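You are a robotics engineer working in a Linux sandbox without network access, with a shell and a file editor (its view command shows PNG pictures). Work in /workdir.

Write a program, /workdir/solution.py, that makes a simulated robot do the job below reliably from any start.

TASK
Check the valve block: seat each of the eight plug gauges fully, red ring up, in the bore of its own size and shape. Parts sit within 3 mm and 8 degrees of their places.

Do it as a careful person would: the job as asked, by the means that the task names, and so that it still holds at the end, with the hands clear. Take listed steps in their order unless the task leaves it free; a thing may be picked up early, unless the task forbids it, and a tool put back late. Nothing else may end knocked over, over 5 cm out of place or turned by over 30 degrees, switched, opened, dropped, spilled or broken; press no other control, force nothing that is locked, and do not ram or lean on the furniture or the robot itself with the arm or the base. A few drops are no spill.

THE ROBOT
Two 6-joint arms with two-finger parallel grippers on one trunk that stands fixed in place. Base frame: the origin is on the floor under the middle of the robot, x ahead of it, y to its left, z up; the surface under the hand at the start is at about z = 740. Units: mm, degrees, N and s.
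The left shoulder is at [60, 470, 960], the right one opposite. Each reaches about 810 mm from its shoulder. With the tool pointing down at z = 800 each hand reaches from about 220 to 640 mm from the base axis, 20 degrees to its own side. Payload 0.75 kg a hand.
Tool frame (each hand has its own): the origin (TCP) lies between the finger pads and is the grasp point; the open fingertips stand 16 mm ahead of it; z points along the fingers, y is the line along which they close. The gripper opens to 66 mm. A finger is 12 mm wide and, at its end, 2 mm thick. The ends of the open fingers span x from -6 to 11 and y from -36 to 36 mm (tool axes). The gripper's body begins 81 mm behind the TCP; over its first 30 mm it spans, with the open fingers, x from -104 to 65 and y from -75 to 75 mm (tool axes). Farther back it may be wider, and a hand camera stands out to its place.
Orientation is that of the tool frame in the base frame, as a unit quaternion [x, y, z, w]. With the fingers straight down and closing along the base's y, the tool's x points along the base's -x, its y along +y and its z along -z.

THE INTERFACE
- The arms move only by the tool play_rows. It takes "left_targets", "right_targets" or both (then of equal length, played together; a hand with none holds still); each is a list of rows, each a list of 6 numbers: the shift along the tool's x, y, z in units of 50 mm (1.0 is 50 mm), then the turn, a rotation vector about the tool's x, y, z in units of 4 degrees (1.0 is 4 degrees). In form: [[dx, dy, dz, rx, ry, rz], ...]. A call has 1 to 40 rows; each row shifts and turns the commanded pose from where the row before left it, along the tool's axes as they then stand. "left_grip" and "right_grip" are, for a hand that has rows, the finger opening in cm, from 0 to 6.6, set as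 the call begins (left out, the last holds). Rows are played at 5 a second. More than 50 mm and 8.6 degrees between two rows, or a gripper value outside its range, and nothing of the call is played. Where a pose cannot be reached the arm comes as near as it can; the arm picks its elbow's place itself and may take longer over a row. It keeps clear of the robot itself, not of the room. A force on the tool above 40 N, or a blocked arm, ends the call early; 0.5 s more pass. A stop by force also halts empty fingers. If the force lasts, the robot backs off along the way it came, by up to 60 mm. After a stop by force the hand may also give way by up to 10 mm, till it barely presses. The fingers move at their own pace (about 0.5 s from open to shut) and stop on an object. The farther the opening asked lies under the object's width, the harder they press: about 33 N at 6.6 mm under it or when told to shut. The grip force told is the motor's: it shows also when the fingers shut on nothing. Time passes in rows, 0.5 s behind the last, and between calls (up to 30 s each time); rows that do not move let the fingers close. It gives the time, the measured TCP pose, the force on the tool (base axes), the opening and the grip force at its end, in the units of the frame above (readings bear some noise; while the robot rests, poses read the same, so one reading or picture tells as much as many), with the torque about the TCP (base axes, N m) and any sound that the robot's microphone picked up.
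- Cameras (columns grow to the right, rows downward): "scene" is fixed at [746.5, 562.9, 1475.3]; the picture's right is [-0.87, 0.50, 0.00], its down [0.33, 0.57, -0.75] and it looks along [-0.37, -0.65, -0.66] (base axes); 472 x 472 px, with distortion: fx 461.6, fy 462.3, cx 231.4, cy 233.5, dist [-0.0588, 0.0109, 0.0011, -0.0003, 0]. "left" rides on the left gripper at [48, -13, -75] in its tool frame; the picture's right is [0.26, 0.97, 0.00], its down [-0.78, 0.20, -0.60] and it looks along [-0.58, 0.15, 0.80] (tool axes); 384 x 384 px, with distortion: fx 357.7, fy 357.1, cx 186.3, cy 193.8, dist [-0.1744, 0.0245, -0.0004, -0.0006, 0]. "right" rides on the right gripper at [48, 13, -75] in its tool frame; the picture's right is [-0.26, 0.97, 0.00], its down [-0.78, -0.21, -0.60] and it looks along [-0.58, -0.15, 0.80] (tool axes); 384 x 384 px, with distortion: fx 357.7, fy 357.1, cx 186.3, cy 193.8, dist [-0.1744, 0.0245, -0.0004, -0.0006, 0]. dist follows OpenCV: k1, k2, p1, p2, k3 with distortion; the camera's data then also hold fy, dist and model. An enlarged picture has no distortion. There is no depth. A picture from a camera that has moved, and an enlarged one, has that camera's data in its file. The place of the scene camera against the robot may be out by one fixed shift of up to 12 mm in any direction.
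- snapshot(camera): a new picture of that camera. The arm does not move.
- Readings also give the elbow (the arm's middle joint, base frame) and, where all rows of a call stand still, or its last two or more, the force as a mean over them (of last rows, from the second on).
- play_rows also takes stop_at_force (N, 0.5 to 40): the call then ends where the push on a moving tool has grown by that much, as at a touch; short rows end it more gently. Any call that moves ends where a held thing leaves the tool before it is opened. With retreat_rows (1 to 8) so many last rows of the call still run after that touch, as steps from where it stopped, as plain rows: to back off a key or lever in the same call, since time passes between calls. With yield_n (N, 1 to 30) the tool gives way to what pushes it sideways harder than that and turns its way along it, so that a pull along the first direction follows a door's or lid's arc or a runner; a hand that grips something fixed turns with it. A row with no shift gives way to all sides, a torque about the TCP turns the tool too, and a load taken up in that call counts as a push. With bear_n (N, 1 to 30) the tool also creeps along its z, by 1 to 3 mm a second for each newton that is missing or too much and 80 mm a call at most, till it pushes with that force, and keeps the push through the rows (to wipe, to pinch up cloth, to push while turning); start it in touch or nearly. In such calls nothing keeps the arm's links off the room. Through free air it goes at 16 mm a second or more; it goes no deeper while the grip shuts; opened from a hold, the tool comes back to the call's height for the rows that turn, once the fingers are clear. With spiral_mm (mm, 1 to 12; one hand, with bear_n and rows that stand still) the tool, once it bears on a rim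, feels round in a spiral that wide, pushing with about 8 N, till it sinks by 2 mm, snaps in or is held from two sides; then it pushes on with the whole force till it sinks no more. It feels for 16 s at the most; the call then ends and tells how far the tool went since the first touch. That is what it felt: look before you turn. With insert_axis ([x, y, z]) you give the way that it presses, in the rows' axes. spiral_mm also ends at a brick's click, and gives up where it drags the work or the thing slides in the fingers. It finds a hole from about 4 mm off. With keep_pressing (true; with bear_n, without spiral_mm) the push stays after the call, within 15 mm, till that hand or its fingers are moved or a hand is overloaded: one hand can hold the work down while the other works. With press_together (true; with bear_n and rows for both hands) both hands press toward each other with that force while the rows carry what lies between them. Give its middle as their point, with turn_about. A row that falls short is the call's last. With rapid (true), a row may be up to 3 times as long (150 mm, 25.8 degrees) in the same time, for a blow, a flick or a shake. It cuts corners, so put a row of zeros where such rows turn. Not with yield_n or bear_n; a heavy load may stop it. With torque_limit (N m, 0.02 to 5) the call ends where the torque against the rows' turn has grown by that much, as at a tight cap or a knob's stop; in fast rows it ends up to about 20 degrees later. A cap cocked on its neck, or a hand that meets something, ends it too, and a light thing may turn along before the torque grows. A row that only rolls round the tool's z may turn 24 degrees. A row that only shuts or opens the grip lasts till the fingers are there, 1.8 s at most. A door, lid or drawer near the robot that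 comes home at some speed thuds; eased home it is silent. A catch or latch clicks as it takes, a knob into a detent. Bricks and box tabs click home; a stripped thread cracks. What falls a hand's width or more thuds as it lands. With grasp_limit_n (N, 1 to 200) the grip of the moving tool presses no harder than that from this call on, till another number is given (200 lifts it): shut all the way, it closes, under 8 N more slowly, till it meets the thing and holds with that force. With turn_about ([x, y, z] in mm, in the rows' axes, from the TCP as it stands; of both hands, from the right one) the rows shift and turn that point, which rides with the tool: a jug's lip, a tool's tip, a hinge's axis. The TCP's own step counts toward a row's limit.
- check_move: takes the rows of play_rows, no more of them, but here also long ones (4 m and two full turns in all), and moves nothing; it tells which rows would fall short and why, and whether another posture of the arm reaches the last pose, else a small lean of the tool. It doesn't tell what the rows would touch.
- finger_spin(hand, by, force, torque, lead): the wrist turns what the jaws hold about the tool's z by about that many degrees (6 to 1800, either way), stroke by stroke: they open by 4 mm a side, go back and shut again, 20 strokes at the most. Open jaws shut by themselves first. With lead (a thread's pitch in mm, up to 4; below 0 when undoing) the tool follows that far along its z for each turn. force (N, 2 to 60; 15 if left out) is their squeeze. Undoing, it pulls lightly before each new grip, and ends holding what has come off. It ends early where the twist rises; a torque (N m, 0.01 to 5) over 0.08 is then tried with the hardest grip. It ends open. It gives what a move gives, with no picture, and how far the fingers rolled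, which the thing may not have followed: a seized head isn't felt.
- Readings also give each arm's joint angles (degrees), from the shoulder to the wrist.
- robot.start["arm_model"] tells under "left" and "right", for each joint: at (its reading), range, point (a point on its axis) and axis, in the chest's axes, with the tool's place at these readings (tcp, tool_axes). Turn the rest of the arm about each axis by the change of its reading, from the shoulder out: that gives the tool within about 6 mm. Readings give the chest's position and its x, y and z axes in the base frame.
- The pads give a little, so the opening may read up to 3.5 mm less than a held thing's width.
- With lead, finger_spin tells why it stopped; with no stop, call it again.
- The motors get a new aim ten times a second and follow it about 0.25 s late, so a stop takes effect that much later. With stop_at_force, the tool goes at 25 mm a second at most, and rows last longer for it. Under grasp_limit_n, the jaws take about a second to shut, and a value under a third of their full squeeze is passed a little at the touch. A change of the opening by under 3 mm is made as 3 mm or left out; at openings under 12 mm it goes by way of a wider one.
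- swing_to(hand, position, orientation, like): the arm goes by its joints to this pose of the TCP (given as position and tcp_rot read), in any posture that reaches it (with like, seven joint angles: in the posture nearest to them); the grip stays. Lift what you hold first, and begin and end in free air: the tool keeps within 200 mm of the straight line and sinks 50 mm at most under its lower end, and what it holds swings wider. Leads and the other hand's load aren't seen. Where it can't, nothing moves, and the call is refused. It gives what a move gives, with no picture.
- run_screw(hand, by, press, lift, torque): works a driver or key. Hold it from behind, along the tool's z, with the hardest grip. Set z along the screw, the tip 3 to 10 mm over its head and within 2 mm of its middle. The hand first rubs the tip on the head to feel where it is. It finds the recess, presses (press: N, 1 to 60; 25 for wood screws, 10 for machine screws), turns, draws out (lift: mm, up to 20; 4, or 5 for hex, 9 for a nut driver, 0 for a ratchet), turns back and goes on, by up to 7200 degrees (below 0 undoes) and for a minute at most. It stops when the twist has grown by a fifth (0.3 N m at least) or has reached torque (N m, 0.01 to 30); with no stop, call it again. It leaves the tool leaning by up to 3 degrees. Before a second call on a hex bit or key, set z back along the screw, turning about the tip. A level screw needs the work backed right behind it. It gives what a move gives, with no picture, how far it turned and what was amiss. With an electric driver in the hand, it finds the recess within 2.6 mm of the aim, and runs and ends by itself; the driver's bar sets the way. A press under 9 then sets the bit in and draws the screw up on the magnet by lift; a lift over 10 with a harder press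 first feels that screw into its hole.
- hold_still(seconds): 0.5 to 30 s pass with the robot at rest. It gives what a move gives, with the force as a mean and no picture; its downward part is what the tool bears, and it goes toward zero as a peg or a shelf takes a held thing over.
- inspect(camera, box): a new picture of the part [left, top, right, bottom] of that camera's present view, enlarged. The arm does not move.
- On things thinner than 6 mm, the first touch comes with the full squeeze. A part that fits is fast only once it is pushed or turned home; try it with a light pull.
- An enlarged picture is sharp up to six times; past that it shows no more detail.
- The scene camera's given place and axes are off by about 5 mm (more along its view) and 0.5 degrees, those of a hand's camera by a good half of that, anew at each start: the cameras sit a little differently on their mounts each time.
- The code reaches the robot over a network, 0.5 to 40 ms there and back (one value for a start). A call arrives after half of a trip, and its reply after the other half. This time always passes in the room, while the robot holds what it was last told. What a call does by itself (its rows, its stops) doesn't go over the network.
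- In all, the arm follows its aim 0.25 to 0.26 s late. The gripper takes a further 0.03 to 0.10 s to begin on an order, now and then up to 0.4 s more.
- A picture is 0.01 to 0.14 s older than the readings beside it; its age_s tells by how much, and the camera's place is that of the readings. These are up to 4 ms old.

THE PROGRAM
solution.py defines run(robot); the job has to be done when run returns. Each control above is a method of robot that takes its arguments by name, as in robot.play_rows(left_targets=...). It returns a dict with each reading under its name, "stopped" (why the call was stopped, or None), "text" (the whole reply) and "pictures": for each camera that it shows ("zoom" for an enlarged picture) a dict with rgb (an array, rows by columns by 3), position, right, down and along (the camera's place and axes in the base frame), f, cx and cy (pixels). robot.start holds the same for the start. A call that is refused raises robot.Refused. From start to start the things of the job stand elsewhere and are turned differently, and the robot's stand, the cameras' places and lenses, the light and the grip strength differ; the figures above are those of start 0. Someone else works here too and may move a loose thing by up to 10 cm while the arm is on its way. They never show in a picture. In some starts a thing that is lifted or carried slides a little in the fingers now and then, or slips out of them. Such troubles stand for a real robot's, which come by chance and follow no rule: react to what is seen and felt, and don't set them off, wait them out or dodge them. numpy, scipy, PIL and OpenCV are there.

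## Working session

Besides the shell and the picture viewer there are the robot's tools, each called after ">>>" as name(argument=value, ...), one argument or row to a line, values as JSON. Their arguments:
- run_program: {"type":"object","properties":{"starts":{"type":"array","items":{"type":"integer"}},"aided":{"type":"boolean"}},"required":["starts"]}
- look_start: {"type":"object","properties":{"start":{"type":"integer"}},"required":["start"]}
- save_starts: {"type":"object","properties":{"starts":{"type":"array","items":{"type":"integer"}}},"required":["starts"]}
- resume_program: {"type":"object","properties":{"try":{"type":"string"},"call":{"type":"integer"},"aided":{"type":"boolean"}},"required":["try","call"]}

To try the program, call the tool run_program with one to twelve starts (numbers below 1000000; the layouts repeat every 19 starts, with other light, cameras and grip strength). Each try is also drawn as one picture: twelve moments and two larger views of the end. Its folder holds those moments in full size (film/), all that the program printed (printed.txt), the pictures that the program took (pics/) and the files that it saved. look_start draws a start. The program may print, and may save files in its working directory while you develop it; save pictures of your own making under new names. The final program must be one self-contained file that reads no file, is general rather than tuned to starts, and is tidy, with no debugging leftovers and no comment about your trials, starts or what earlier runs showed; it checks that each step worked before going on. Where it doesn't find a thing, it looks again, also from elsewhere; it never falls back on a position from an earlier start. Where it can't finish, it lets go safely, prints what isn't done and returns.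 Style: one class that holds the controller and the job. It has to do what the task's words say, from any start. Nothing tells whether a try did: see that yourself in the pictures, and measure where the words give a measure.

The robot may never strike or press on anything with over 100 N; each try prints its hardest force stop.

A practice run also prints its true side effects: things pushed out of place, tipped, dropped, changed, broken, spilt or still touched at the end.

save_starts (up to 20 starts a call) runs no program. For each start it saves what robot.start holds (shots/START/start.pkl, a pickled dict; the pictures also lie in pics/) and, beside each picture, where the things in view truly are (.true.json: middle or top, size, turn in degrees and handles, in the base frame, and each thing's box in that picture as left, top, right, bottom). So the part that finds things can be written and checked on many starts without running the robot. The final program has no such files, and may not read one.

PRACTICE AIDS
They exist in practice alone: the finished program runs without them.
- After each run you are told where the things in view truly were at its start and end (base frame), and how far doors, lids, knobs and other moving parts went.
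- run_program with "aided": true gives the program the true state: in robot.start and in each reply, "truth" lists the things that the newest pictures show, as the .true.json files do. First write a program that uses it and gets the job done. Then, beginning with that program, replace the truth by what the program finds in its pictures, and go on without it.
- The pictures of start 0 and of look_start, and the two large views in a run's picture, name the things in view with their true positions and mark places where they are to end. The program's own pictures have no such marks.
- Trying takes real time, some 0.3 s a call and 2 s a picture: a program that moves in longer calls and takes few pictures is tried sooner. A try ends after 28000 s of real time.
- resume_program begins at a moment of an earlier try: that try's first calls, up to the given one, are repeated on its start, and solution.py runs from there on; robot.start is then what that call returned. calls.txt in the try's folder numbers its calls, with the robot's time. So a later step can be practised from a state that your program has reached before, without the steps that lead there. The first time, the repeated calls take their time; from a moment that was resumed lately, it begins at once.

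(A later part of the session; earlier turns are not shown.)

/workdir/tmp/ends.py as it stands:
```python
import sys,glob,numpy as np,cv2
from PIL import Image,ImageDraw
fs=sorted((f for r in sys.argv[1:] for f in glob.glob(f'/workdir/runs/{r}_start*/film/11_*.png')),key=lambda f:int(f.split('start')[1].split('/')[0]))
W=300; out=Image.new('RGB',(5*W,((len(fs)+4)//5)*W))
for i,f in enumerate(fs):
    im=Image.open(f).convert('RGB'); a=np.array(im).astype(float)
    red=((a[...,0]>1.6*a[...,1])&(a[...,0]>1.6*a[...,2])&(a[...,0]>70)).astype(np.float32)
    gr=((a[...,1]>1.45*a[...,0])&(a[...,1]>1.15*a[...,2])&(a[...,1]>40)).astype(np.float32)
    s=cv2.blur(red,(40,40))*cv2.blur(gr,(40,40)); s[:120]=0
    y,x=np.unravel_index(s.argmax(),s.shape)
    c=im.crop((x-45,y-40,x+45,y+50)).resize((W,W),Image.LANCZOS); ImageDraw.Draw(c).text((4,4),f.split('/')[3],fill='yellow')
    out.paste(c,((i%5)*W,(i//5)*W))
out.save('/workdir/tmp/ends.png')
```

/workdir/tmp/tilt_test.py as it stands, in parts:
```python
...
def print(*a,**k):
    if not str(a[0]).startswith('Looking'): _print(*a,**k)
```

View /workdir/tmp/z.png

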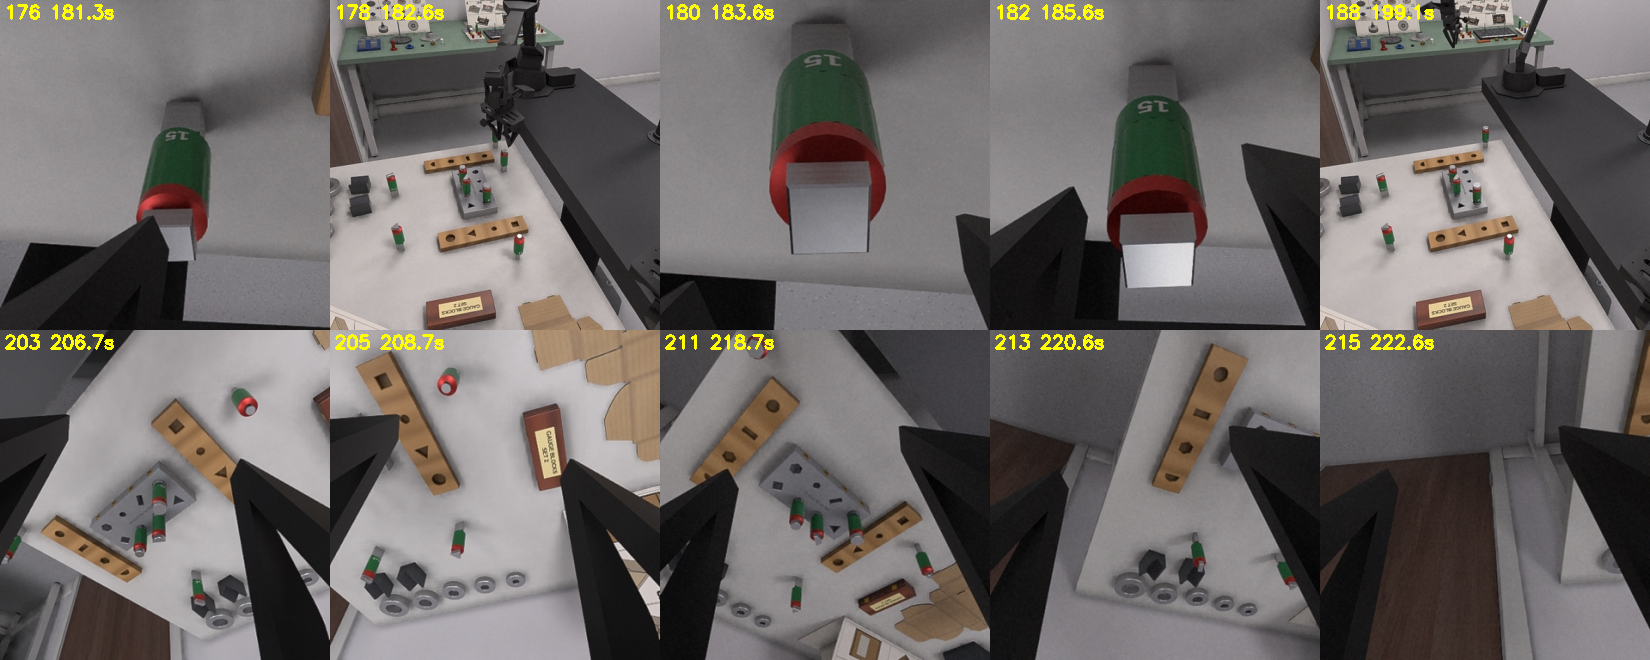

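```bash
cd /workdir; python3 tmp/ends.py 067
```

```text
(no output)
```

View /workdir/tmp/ends.png

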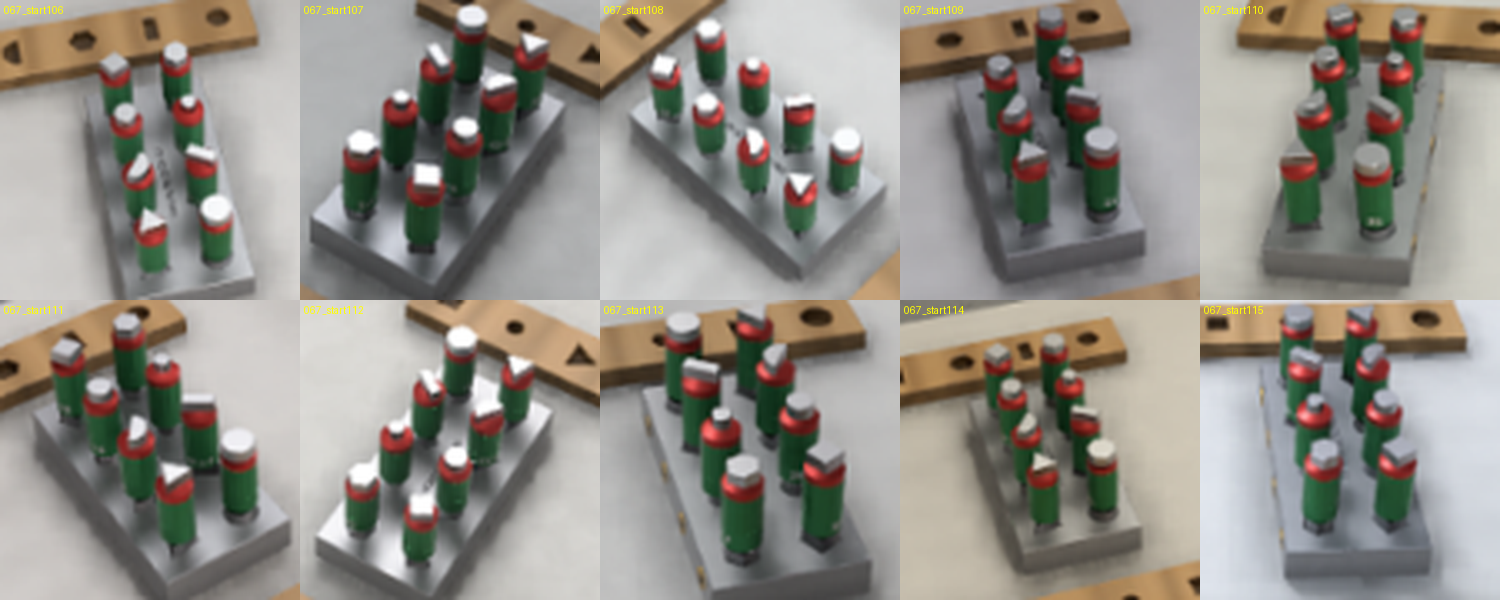

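View /workdir/runs/067_start107/film.png

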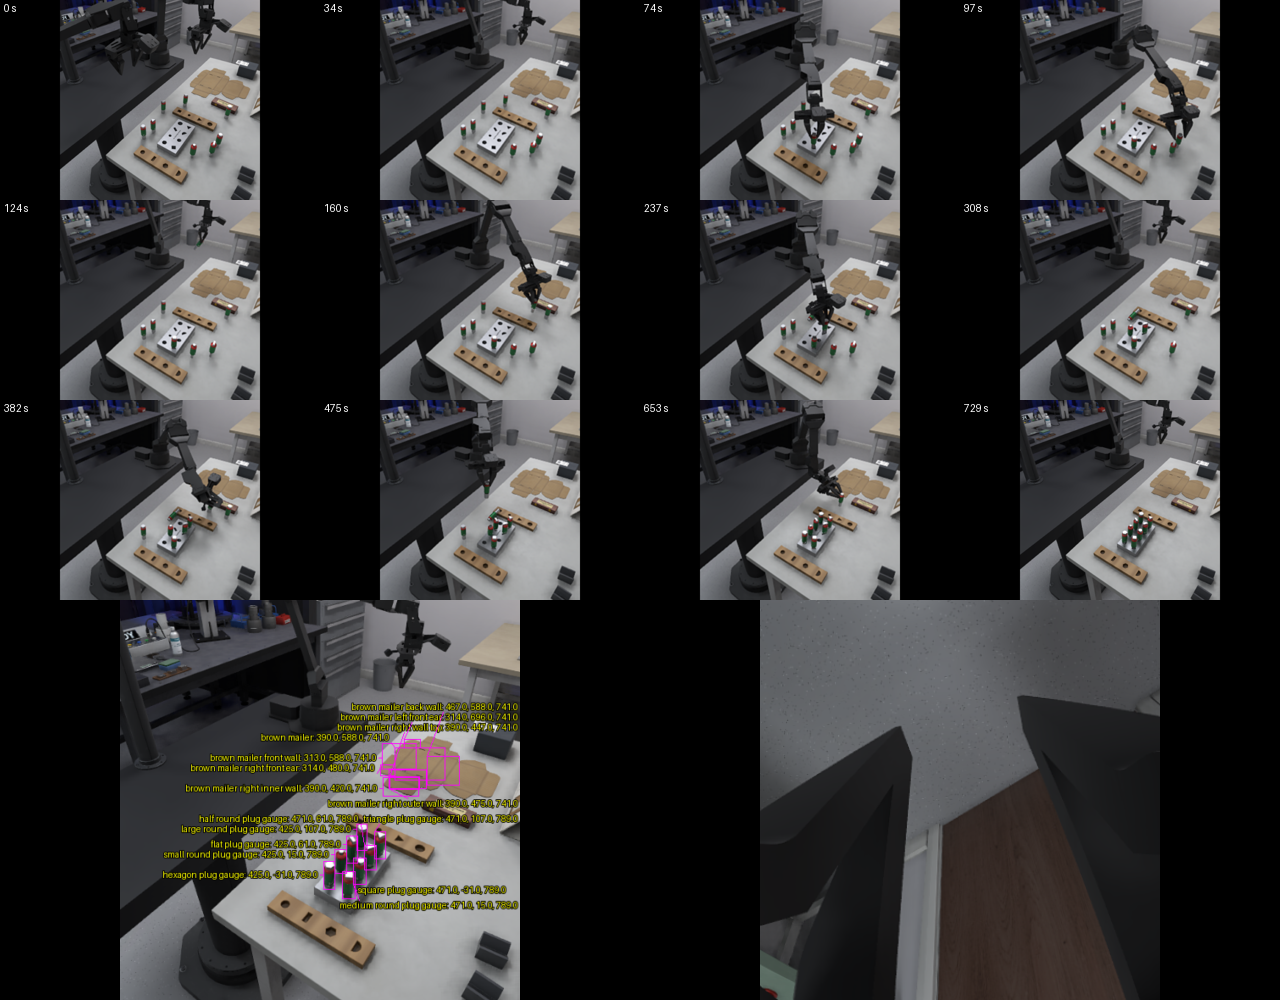

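```bash
cd /workdir; grep -n -B14 -A6 "!! look_at_block" runs/065_start74/trace.txt | cut -c1-170; echo; grep -c "the block isn't where it was" runs/05[2-5]_*/printed.txt runs/06[5-7]_*/printed.txt | grep -v ":0"; ls -d runs/05[2-5]_* runs/06[5-7]_* | wc -l; ls tmp/*.py
```

```text
40-  G square [ 380.2 -224.4  781. ] tilt 0 margin 0.62 truth ok [ 0.1 -0.4  0. ] yaw 1 tilt 0
41-  G large round [359.2 -99.4 781. ] tilt 0 margin 0.97 truth ok [ 0.1 -1.4  0. ] yaw 0 tilt 0
42-  G hexagon [406.4 -62.3 781. ] tilt 0 margin 0.70 truth ok [ 0.4 -1.3  0. ] yaw 1 tilt 0
43-  G flat [ 601.1 -199.9  781. ] tilt 0 margin 0.63 truth ok [-0.   1.1  0. ] yaw 0 tilt 0
44-    #32 find_fingers fingers n89 s0.92 c0.00 [ 0.1 -0.1 -1.1 -0.1  0.1  0. ]
45-    #33 look_at_block block n607 s0.08 c0.00 [ 0.7  0.5  0.2 -0.2 -0.5 -0.5]
46-    #34 <genexpr> block n619 s0.46 c0.00 [-0.5  1.4  1.3  0.2  0.1  0.1]
47-    #35 <genexpr> block n600 s0.13 c0.00 [ 2.6 -1.9 -2.6  0.2 -1.6 -1.1]
48-    #36 <genexpr> block n621 s0.09 c0.00 [-0.3 -0.1 -0.4 -0.2  0.9 -0.3]
49-    #37 <genexpr> block n609 s0.09 c0.21 [-4.1  4.   3.8  1.6  0.8  0. ]
50-    #38 <genexpr> block n603 s0.08 c0.00 [-0.8  1.   0.8  0.2  1.2  1. ]
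51-    #39 <genexpr> block n606 s0.09 c0.00 [ 2.4 -0.5 -0.4 -1.  -0.9 -0.3]
52-    #40 <genexpr> block n610 s0.09 c0.00 [ 0.8  0.3 -1.  -0.2 -0.2 -0. ]
53-    #41 <genexpr> block n619 s0.08 c0.00 [ 0.8 -1.4 -2.3  0.5  0.2  0.2]
54:!! look_at_block the block isn't where it was
55-SURVEY t=17 c=26
56-    #42 find_block block n788 s0.76 c0.00 [ 0.2 -0.2  0.1 -0.4 -0.1  0. ]
57-    #43 add_gauge None n101 s0.90 c0.90 [ 0.9 -4.8  4.6 -0.1  0.   0. ]
58-    #44 rate_kinds flat n254 s0.50 c0.76 [-0.2  0.  -0.3 -0.  -0.1 -3.3]
59-    #45 rate_kinds small round n228 s0.89 c0.92 [-0.   0.1 -0.   0.  -0.   0. ]
60-    #46 rate_kinds triangle n253 s0.48 c0.77 [ 0.1  0.4 -0.4 -0.   0.1 -4.2]

runs/052_start74/printed.txt:1
runs/065_start74/printed.txt:1
runs/067_start107/printed.txt:2
runs/067_start110/printed.txt:1
55
tmp/a2.py
tmp/a3.py
tmp/a4.py
tmp/an1.py
tmp/b1.py
tmp/ba_block.py
tmp/base.py
tmp/c1.py
tmp/c2.py
tmp/d2.py
tmp/d3.py
tmp/dev.py
tmp/drop.py
tmp/e1.py
tmp/e2.py
tmp/e3.py
tmp/e4.py
tmp/e5.py
tmp/ed.py
tmp/ends.py
tmp/exp1.py
tmp/exp2.py
tmp/exp3.py
tmp/exp4.py
tmp/exp5.py
tmp/exp6.py
tmp/exp7.py
tmp/f1.py
tmp/f2.py
tmp/f3.py
tmp/f4.py
tmp/fb.py
tmp/final_a.py
tmp/final_b.py
tmp/g1.py
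tmp/kin.py
tmp/l1.py
tmp/mc.py
tmp/mont.py
tmp/move.py
tmp/p1.py
tmp/p2.py
tmp/p3.py
tmp/pc.py
tmp/pk.py
tmp/plot.py
tmp/q1.py
tmp/q2.py
tmp/q3.py
tmp/q4.py
tmp/q5.py
tmp/rect.py
tmp/rel.py
tmp/rel2.py
tmp/rel_test.py
tmp/rs.py
tmp/s1.py
tmp/sc.py
tmp/show.py
tmp/step_head.py
tmp/sum.py
tmp/tail.py
tmp/tb.py
tmp/tidy1.py
tmp/tilt_test.py
tmp/u.py
tmp/v0.py
```

```bash
cd /workdir; cat src/c_vision.py
```

```text
# ---------------------------------------------------------------- pictures

def prepare(picture):
    """An undistorted picture as brightness and tint (red above zero, green below), with its lens."""
    rgb = picture["rgb"].astype(np.float32)
    tint = rgb[..., 0] - 2 * rgb[..., 1] + rgb[..., 2]
    return Record(rgb=rgb, f=picture["f"], centre=np.array([picture["cx"], picture["cy"]]),
                  grey=cv2.GaussianBlur(rgb.mean(2), (0, 0), 0.8), tint=cv2.GaussianBlur(tint, (0, 0), 1.0))


def project(view, points):
    return points[..., :2] / np.maximum(points[..., 2:], 1) * view.f + view.centre


def sample(image, pixels):
    grid = pixels.reshape(len(pixels), -1, 2).astype(np.float32)
    values = cv2.remap(image, grid, None, cv2.INTER_LINEAR, borderMode=cv2.BORDER_CONSTANT, borderValue=(np.nan,) * 3)
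    return values.reshape(pixels.shape[:-1] + image.shape[2:])


def visible_edges(points, directions, pose, bodies, margin):
    """The edge points that no body hides, their normals in the picture and the change of tint across them."""
    seen = apply(pose, points)
    keep = (seen[:, 2] > 15) & (first_hit(bodies, seen / seen[:, 2:])[0] > seen[:, 2] - 0.3)
    points, seen, way = points[keep], seen[keep], directions[keep] @ pose[:3, :3].T
    rays = seen / seen[:, 2:]
    stretch = way[:, :2] - rays[:, :2] * way[:, 2:]
    tangent = unit(stretch)
    normal = np.c_[-tangent[:, 1], tangent[:, 0], np.zeros(len(rays))]
    across = np.array([-0.25, 0.25, -margin, margin])[:, None, None] * normal / seen[:, 2:]
    depth, paint = (a.reshape(4, -1) for a in first_hit(bodies, (rays + across).reshape(-1, 3)))
    keep = ~((paint == DARK) & (depth < seen[:, 2] - 1)).any(0)
    tint = np.where(paint == DARK, 0, paint)
    keep &= (tint[0] != tint[1]) | (tint[0] == 0)
    return Record(points=points[keep], seen=seen[keep], normal=normal[keep, :2], change=np.sign(tint[1] - tint[0])[keep],
                  tangent=tangent[keep], length=np.minimum(np.linalg.norm(stretch[keep], axis=1) / 0.4, 1))


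def find_edges(view, edges, reach):
    """For each edge point, the offset in mm of the likeliest step in the picture; nan where there is none."""
    scale = view.f / edges.seen[:, 2]
    pitch = np.maximum(0.5, reach * scale / 16)
    steps = np.arange(-18, 19)
    pixels = project(view, edges.seen)[:, None] + edges.normal[:, None] * (steps * pitch[:, None])[..., None]
    spread = edges.tangent[:, None] * (0.4 * scale)[:, None, None]
    grey, tint = (sum(sample(image, pixels + k * spread) for k in (-1, 0, 1)) / 3 for image in (view.grey, view.tint))
    inside = ~np.isnan(grey).any(1)
    coloured = (edges.change != 0)[:, None]
    profile = np.nan_to_num(np.where(coloured, tint * edges.change[:, None] / 3, grey))
    slope = profile[:, 3:] - profile[:, :-3]
    slope = np.where(coloured, slope, np.abs(slope))
    offset = (steps[1:-2] + 0.5) * (pitch / scale)[:, None]
    peak = (slope[:, 1:-1] >= slope[:, 2:]) & (slope[:, 1:-1] > slope[:, :-2]) & (slope[:, 1:-1] > 2.5)
    merit = peak * np.sqrt(np.abs(slope[:, 1:-1])) * np.exp(-(offset[:, 1:-1] / reach) ** 2)
    row, best = np.arange(len(scale)), merit.argmax(1) + 1
    a, b, c = (slope[row, best + k] for k in (-1, 0, 1))
    found = offset[row, best] + 0.5 * (a - c) / np.minimum(a - 2 * b + c, -1e-6) * pitch / scale
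    return np.where(inside & (merit.max(1) > 0) & (np.abs(found) < 1.5 * reach), found, np.nan), inside


def fit(views, shape, pose, others, spread, reaches):
    """Refine the pose of a shape before the camera until its edges lie on those in the views.

    The shape is a list of solids, or edge points with their directions; others are the bodies
    that may hide it, and spread is how far the given pose may be off (shifts, then turns).
    """
    start, prior = pose, np.diag(1 / np.square(np.array(spread, float)))
    for reach in reaches:
        if isinstance(shape, list):
            edges = visible_edges(*solid_edges(shape, pose), pose, others + [(body, pose) for body in shape], 1 + reach / 2)
        else:
            edges = visible_edges(*shape, pose, others, 1.5 + reach / 2)
        if len(edges.points) < 10:
            return Record(pose=pose, information=np.zeros((6, 6)), count=0, share=0.0, coloured=0.0)
        found, inside = np.full(len(edges.points), np.nan), np.zeros(len(edges.points), bool)
        for view in sorted(views, key=lambda view: view.f):
            offsets, within = find_edges(view, edges, reach)
            found[within], inside = offsets[within], inside | within
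        gradient = np.c_[edges.normal, -(edges.normal * edges.seen[:, :2]).sum(1) / edges.seen[:, 2]] @ pose[:3, :3]
        jacobian = np.c_[gradient, np.radians(np.cross(edges.points, gradient))]
        usable, offsets = ~np.isnan(found), np.nan_to_num(found)
        trust = usable * np.where(edges.change != 0, 1.0, 0.5) / 0.3 ** 2
        drift, step = -log(inv(pose) @ start), np.zeros(6)
        for _ in range(5):
            weight = trust / (1 + ((offsets - jacobian @ step) / (0.35 * reach)) ** 2)
            information = jacobian.T @ (jacobian * weight[:, None])
            step = np.linalg.solve(information + prior, jacobian.T @ (weight * offsets) - prior @ drift)
        pose = pose @ exp(step)
    match = usable * np.exp(-((offsets - jacobian @ step) / 0.3) ** 2) * edges.length
    share, coloured = (match[part].sum() / max(1, edges.length[part].sum()) for part in (inside, inside & (edges.change != 0)))
    return Record(pose=pose, information=information, count=inside.sum(), share=share, coloured=coloured)


def likely_ends(view, pose, others):
    """For each kind, the turn about the axis at which its short end best explains what shows of the red top."""
    red = GAUGE[None][1]
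    grid = np.mgrid[-11:11.1:0.6, -11:11.1:0.6].reshape(2, -1).T
    radius = np.linalg.norm(grid, axis=1)
    points = np.c_[grid, np.interp(radius, [3.8, RADIUS], [74, 71])][radius < RADIUS - 0.5]
    seen = apply(pose, points)
    rgb = sample(view.rgb, project(view, seen))
    keep = (first_hit(others + [(red, pose)], seen / seen[:, 2:])[0] > seen[:, 2] - 0.5) & ~np.isnan(rgb[:, 0])
    points, rgb = points[keep], rgb[keep]
    redness = np.clip((rgb[:, 0] - rgb[:, 1:].max(1)) / (rgb[:, 0] + 10) * 8 - 2, -1, 1)
    rays = inv(pose)[:3, 3] - points
    rise = np.linspace(74, LENGTH, 7)[:, None] - points[:, 2]
    passes = points[:, :2] + rays[:, :2] * (rise / rays[:, 2])[..., None]
    radius, angle = np.linalg.norm(passes, axis=2), np.round(np.degrees(np.arctan2(passes[..., 1], passes[..., 0]))).astype(int)
    ways = np.array([rz(a)[:2, 0] for a in range(360)])
    result = {}
    for kind, (period, _) in BORES.items():
        end = GAUGE[kind][2]
        walls = np.abs(end.normals[:, 2]) < 0.1
        extent = 1 / (ways @ end.normals[walls, :2].T / end.offsets[walls]).max(1)
        turns = np.arange(0, max(period, 1), 3)
        hidden = (radius < extent[(angle - turns[:, None, None]) % 360]).any(1)
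        score = (1 - 2 * hidden) @ redness / max(1, len(redness))
        result[kind] = (score.max(), turns[score.argmax()])
    return result


def find_fingers(view, pose, gap):
    """The tool's pose before its own camera, from the dark outline of the fingers."""
    fingers = finger_solids(gap, 35, STEEL)
    points, directions = solid_edges(fingers, pose)
    keep = points[:, 2] > -17
    edges = visible_edges(points[keep], directions[keep], pose, [(body, pose) for body in fingers], 1)
    across = np.c_[edges.normal, np.zeros(len(edges.seen))]
    ahead, behind = (np.isfinite(first_hit([(body, pose) for body in fingers], edges.seen + s * across)[0]) for s in (0.5, -0.5))
    outline = ahead != behind
    outward = (across * np.where(behind, 1.3, -1.3)[:, None])[outline]
    shifts = np.mgrid[-12:13:1.5, -12:13:1.5, -15:16:3].reshape(3, -1).T
    seen, light = edges.seen[outline] + shifts[:, None], np.log(view.grey + 8)
    contrast = sample(light, project(view, seen + outward)) - sample(light, project(view, seen - outward))
    start = shift(*shifts[np.clip(np.nan_to_num(contrast), -0.4, 0.4).sum(1).argmax()]) @ pose
    rim = edges.points[outline]
    way = directions[[np.abs(points - point).sum(1).argmin() for point in rim]]
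    return fit([view], (rim, way), start, [], [5, 5, 5, 0.2, 0.2, 0.2], (2.5, 1.5, 1, 0.7))


def colours(view):
    """Per pixel: 1 where it is the red of a gauge, -1 where it is its green, else 0."""
    r, g, b = cv2.split(cv2.GaussianBlur(view.rgb, (0, 0), 1.0))
    return ((r > 1.55 * g + 4) & (r > 1.55 * b + 4)).astype(np.float32) - ((g > 1.2 * r + 3) & (g > 1.1 * b + 3))


def painted(view, bodies, step):
    """The colours that the bodies would show on a grid of pixels, and where a finger is in front."""
    columns, rows = np.meshgrid(*[np.arange(0, len(view.grey), step)] * 2)
    rays = np.c_[(np.c_[columns.ravel(), rows.ravel()] - view.centre) / view.f, np.ones(rows.size)]
    paint = first_hit(bodies, rays)[1].reshape(rows.shape)
    return np.where(paint == DARK, 0, paint).astype(np.float32), paint == DARK


def match_colours(view, pose, others, reach):
    """Shift a gauge across the view, by up to reach, to where its colours agree best with the picture."""
    depth = apply(pose, [0, 0, 55])[2]
    step = max(1, int(view.f / depth))
    model = painted(view, [(body, pose) for body in GAUGE[None]], step)[0]
    seen, known = colours(view)[::step, ::step], painted(view, others, step)
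    free = ~known[1] & (known[0] == 0)
    if not model.any():
        return pose
    span = int(reach * view.f / depth / step) + 1
    score = sum(cv2.matchTemplate(np.pad(np.where(free, (seen == paint) - 0.3, 0).astype(np.float32), span),
                                  (model == paint).astype(np.float32), cv2.TM_CCORR) for paint in (RED, GREEN))
    row, column = np.array(np.unravel_index(score.argmax(), score.shape)) - span
    return shift(column * step * depth / view.f, row * step * depth / view.f, 0) @ pose


def on_level(view, camera, pixels, height):
    """Where the rays through these pixels meet a level plane."""
    rays = np.c_[(pixels - view.centre) / view.f, np.ones(len(pixels))] @ camera[:3, :3].T
    return camera[:3, 3] + rays * ((height - camera[2, 3]) / np.minimum(rays[:, 2], -1e-3))[:, None]


def stray_colours(view, camera, known, margin):
    """The gauge colours in the working area that the known bodies, widened by a margin in mm, do not account for."""
    colour, size = colours(view), len(view.grey)
    rows, columns = np.nonzero(colour)
    places = on_level(view, camera, np.c_[columns, rows], BLOCK_TOP)
    outside = (np.abs(places[:, :2] - WORK_MIDDLE) > WORK_REACH).any(1)
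    colour[rows[outside], columns[outside]] = 0
    width = int(margin * view.f / (camera[2, 3] - TABLE) * 0.75) * 2 + 1
    covered = cv2.resize(np.abs(painted(view, known, 2)[0]), (size, size), interpolation=cv2.INTER_NEAREST)
    return colour * (cv2.dilate(covered, np.ones((width, width))) == 0)


def green_patches(view, camera, colour):
    """The places of the coloured patches that have some green and are big enough for a part of a gauge, the biggest first."""
    count, labels, _, middles = cv2.connectedComponentsWithStats(cv2.dilate((colour != 0).astype(np.uint8), np.ones((3, 3))))
    places = on_level(view, camera, middles[1:], BLOCK_TOP)
    pixel = (np.linalg.norm(places - camera[:3, 3], axis=1) / view.f) ** 2
    green, red = (np.bincount(labels[colour == paint], minlength=count)[1:] * pixel for paint in (GREEN, RED))
    return [places[index] for index in np.argsort(-green) if green[index] > 25 and green[index] + red[index] > 110]


def guess_gauge(view, camera, colour, tilts):
    """Among gauges on the table at these tilts, the pose that best covers the colours, and its score."""
    rows, columns = np.nonzero(colour == GREEN)
    seeds = np.c_[columns, rows][::len(rows) // 500 + 1]
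    pattern = [(z, turn, RADIUS, GREEN / 25) for z in (34, 41, 48, 55, 62) for turn in (-60, -28, 0, 28, 60)]
    pattern += [(68.5, turn, RADIUS, RED / 10) for turn in (-50, -25, 0, 25, 50)]
    pattern += [(z, turn, 15, 1 / 20) for z in (35, 48, 61) for turn in (-90, 90)] + [(20, 0, 0, 1 / 20), (74, 0, RADIUS, 1 / 20)]
    height, turn, radius, weight = np.array(pattern).T[..., None]
    wanted = np.arange(len(pattern)) < 30
    best = (0.0, None)
    for axes in (rz(azimuth) @ ry(tilt) for tilt in tilts for azimuth in range(0, 360 if tilt else 1, 12)) if len(seeds) else ():
        axis = axes[:, 2]
        middles = on_level(view, camera, seeds, TABLE + 48 * axis[2] + RADIUS * (1 - axis[2]))[:, None]
        side = unit(np.cross(axis, camera[:3, 3] - middles))
        outward = np.cos(np.radians(turn)) * np.cross(side, axis) + np.sin(np.radians(turn)) * side
        seen = np.nan_to_num(sample(colour, project(view, apply(inv(camera), middles + (height - 48) * axis + radius * outward))))
        score = (np.where(wanted, seen, np.minimum(seen, 0)) @ weight)[:, 0] + 0.08 * (axis[2] == 1)
        if score.max() > best[0]:
            best = (score.max(), frame(axes, middles[score.argmax(), 0] - 48 * axis))
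    return best


def match_block(view, pose, reach, turns, heights, filled=()):
    """Slide and turn the block in its plane to where its open bores lie on dark holes and its filled ones under handles."""
    rims = [(part, part.points[:, 2] == 0) for part, kind in zip(BLOCK[1:], BORES) if kind not in filled]
    points = np.vstack([np.empty((0, 3))] + [part.points[top] for part, top in rims])
    inward = np.vstack([np.empty((0, 2))] + [unit(part.faces[0][top, :2]) for part, top in rims])
    handles = np.vstack([np.empty((0, 2))] + [polygon(16, 7) + BORES[kind][1][:2] for kind in filled])
    half, pitch = int(reach / 1.5) + 64, 1.5
    grid = np.stack(np.meshgrid(*[np.arange(-half, half + 1) * pitch] * 2, [0.0]), -1)[:, :, 0]
    best = (-np.inf, pose)
    for height in heights:
        flat = sample(np.log(view.grey + 10), project(view, apply(pose, grid + height * UP)))
        slopes = np.nan_to_num([cv2.Sobel(cv2.GaussianBlur(flat, (0, 0), 0.9), cv2.CV_32F, *way) / 8 for way in ((1, 0), (0, 1))])
        slopes /= np.hypot(*slopes) + 0.02
        tinted = np.nan_to_num(sample(np.abs(colours(view)), project(view, apply(pose, grid + (height + 35) * UP))))
        for turn in turns:
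            plane, score = rz(turn)[:2, :2].T, 0
            for image, places, weights in zip([*slopes, tinted], [points[:, :2]] * 2 + [handles], [*(-inward @ plane).T, 1.5]):
                template, spots = np.zeros((129, 129), np.float32), np.round(places @ plane / pitch).astype(int) + 64
                np.add.at(template, (spots[:, 1], spots[:, 0]), weights)
                score = score + cv2.matchTemplate(image, template, cv2.TM_CCORR)
            if score.max() > best[0]:
                row, column = np.array(np.unravel_index(score.argmax(), score.shape)) - half + 64
                best = (score.max(), pose @ frame(rz(turn), [column * pitch, row * pitch, height]))
    return best[1]


def map_table(view, camera, middle):
    """A grid on the table round a point, and for each cell how far all round it the table shows light and plain."""
    grid = np.stack(np.meshgrid(*[np.arange(-360, 361, 3.0) + at for at in middle[:2]], [TABLE]), -1)[:, :, 0]
    light = np.nan_to_num(sample(np.log(cv2.GaussianBlur(view.rgb, (0, 0), 0.8) + 20), project(view, apply(inv(camera), grid))))
    smooth = cv2.morphologyEx(light, cv2.MORPH_GRADIENT, np.ones((3, 3))).max(2) < 0.09
    smooth &= light[..., 1] > max(0, np.percentile(light[..., 1], 92) - 0.5)
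    count, labels = cv2.connectedComponents(smooth.astype(np.uint8), connectivity=4)
    areas = np.bincount(labels[70:-70, 70:-70][smooth[70:-70, 70:-70]], minlength=count)
    top = np.pad((areas > 0.35 * areas.max())[labels], 1).astype(np.uint8)
    return Record(grid=grid, space=3 * cv2.distanceTransform(top, cv2.DIST_L2, 5)[1:-1, 1:-1])


def space_at(table, points):
    return np.nan_to_num(sample(table.space, (points[..., :2] - table.grid[0, 0, :2]) / 3))


def bare_spots(table, near, feet):
    """The roomiest places of the table towards a point, each with a cost for being tight.

    The floor can look like the table, so a place also costs more the farther it is from between the feet of things.
    """
    hull = cv2.convexHull(((feet - table.grid[0, 0])[:, :2] / 3).astype(np.int32))
    beyond = 3 * cv2.distanceTransform(cv2.fillConvexPoly(np.ones(table.space.shape, np.uint8), hull, 0), cv2.DIST_L2, 5)
    merit = np.minimum(table.space, 48) - np.linalg.norm(table.grid[..., :2] - near, axis=2) / 12 - beyond / 3
    merit[(table.space < 24) | (beyond > 45)] = -np.inf
    spots = []
    while np.isfinite(merit.max()) and len(spots) < 14:
        best = np.unravel_index(merit.argmax(), merit.shape)
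        spots.append((table.grid[best], max(0, 40 - table.space[best]) / 8 + beyond[best] / 15))
        merit[np.linalg.norm(table.grid - table.grid[best], axis=2) < 55] = -np.inf
    return spots
```

```bash
cd /workdir; cmp solution.py tmp/final_b.py && cmp solution.py runs/067_start115/solution.py && cmp solution.py runs/066_start96/solution.py && echo "same as tested"; python3 - <<'E'
import ast,re
s=open('solution.py').read(); t=ast.parse(s)
print('classes',[n.name for n in ast.walk(t) if isinstance(n,ast.ClassDef)])
print('imports',[ast.unparse(n) for n in t.body if isinstance(n,(ast.Import,ast.ImportFrom))])
names=[n.name for n in ast.walk(t) if isinstance(n,ast.FunctionDef)]+[x.id for n in t.body if isinstance(n,ast.Assign) for y in n.targets for x in ast.walk(y) if isinstance(x,ast.Name)]
print('unused',[n for n in names if len(re.findall(r'\b'+n+r'\b',s))<2])
E
grep -n -i "print(\|open(\|truth\|pickle\|debug\|todo\|trial\|earlier\|start [0-9]" solution.py; grep -n "^ *#" solution.py | cut -c1-140; grep -h "Looking\|Not seated" runs/066_*/printed.txt runs/067_*/printed.txt | cut -c1-60 | sort | uniq -c
```

```text
same as tested
classes ['GaugeJob']
imports ['from types import SimpleNamespace as Record', 'import cv2', 'import numpy as np', 'from scipy.optimize import linear_sum_assignment', 'from scipy.spatial.transform import Rotation']
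unused ['__init__']
1583:                print("Looking again:", setback)
1593:        print("Not seated: " + ", ".join(missing) if missing else "All eight gauges are seated.")
14:# Poses are 4 x 4 matrices; lengths are in mm and angles in degrees.
72:# ---------------------------------------------------------------- shapes
75:# Each gauge: the turn after which its section repeats (0: round), and its bore in the block's top.
227:# ---------------------------------------------------------------- pictures
505:# ---------------------------------------------------------------- arms
508:# Within this angle of its straight posture, the wrist cannot follow a straight line.
510:# The upper front edge of the beam that carries the arms, ahead of and above the shoulders.
602:# ---------------------------------------------------------------- grasps
607:# What it costs, beside the awkwardness of the poses, to stand a gauge on the table or to lay it down on the way.
624:# For dragging a lying gauge, the fingertips pinch one of its ends or are pressed astride its handle.
713:# ---------------------------------------------------------------- the job
732:    # ------------------------------------------------------------ moving
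867:    # ------------------------------------------------------------ looking
1085:    # ------------------------------------------------------------ surveying
1213:    # ------------------------------------------------------------ planning
1339:    # ------------------------------------------------------------ handling
1535:    # ------------------------------------------------------------ the whole job
      3 Looking again: the block isn't where it was
      4 Looking again: the gauge has left the fingers
      1 Looking again: the left arm was stopped: stopped in row 8 (l
      2 Looking again: the right arm was stopped: stopped in row 5 (
      1 Looking again: the right arm was stopped: stopped in row 7 (
      1 Not seated: square
```

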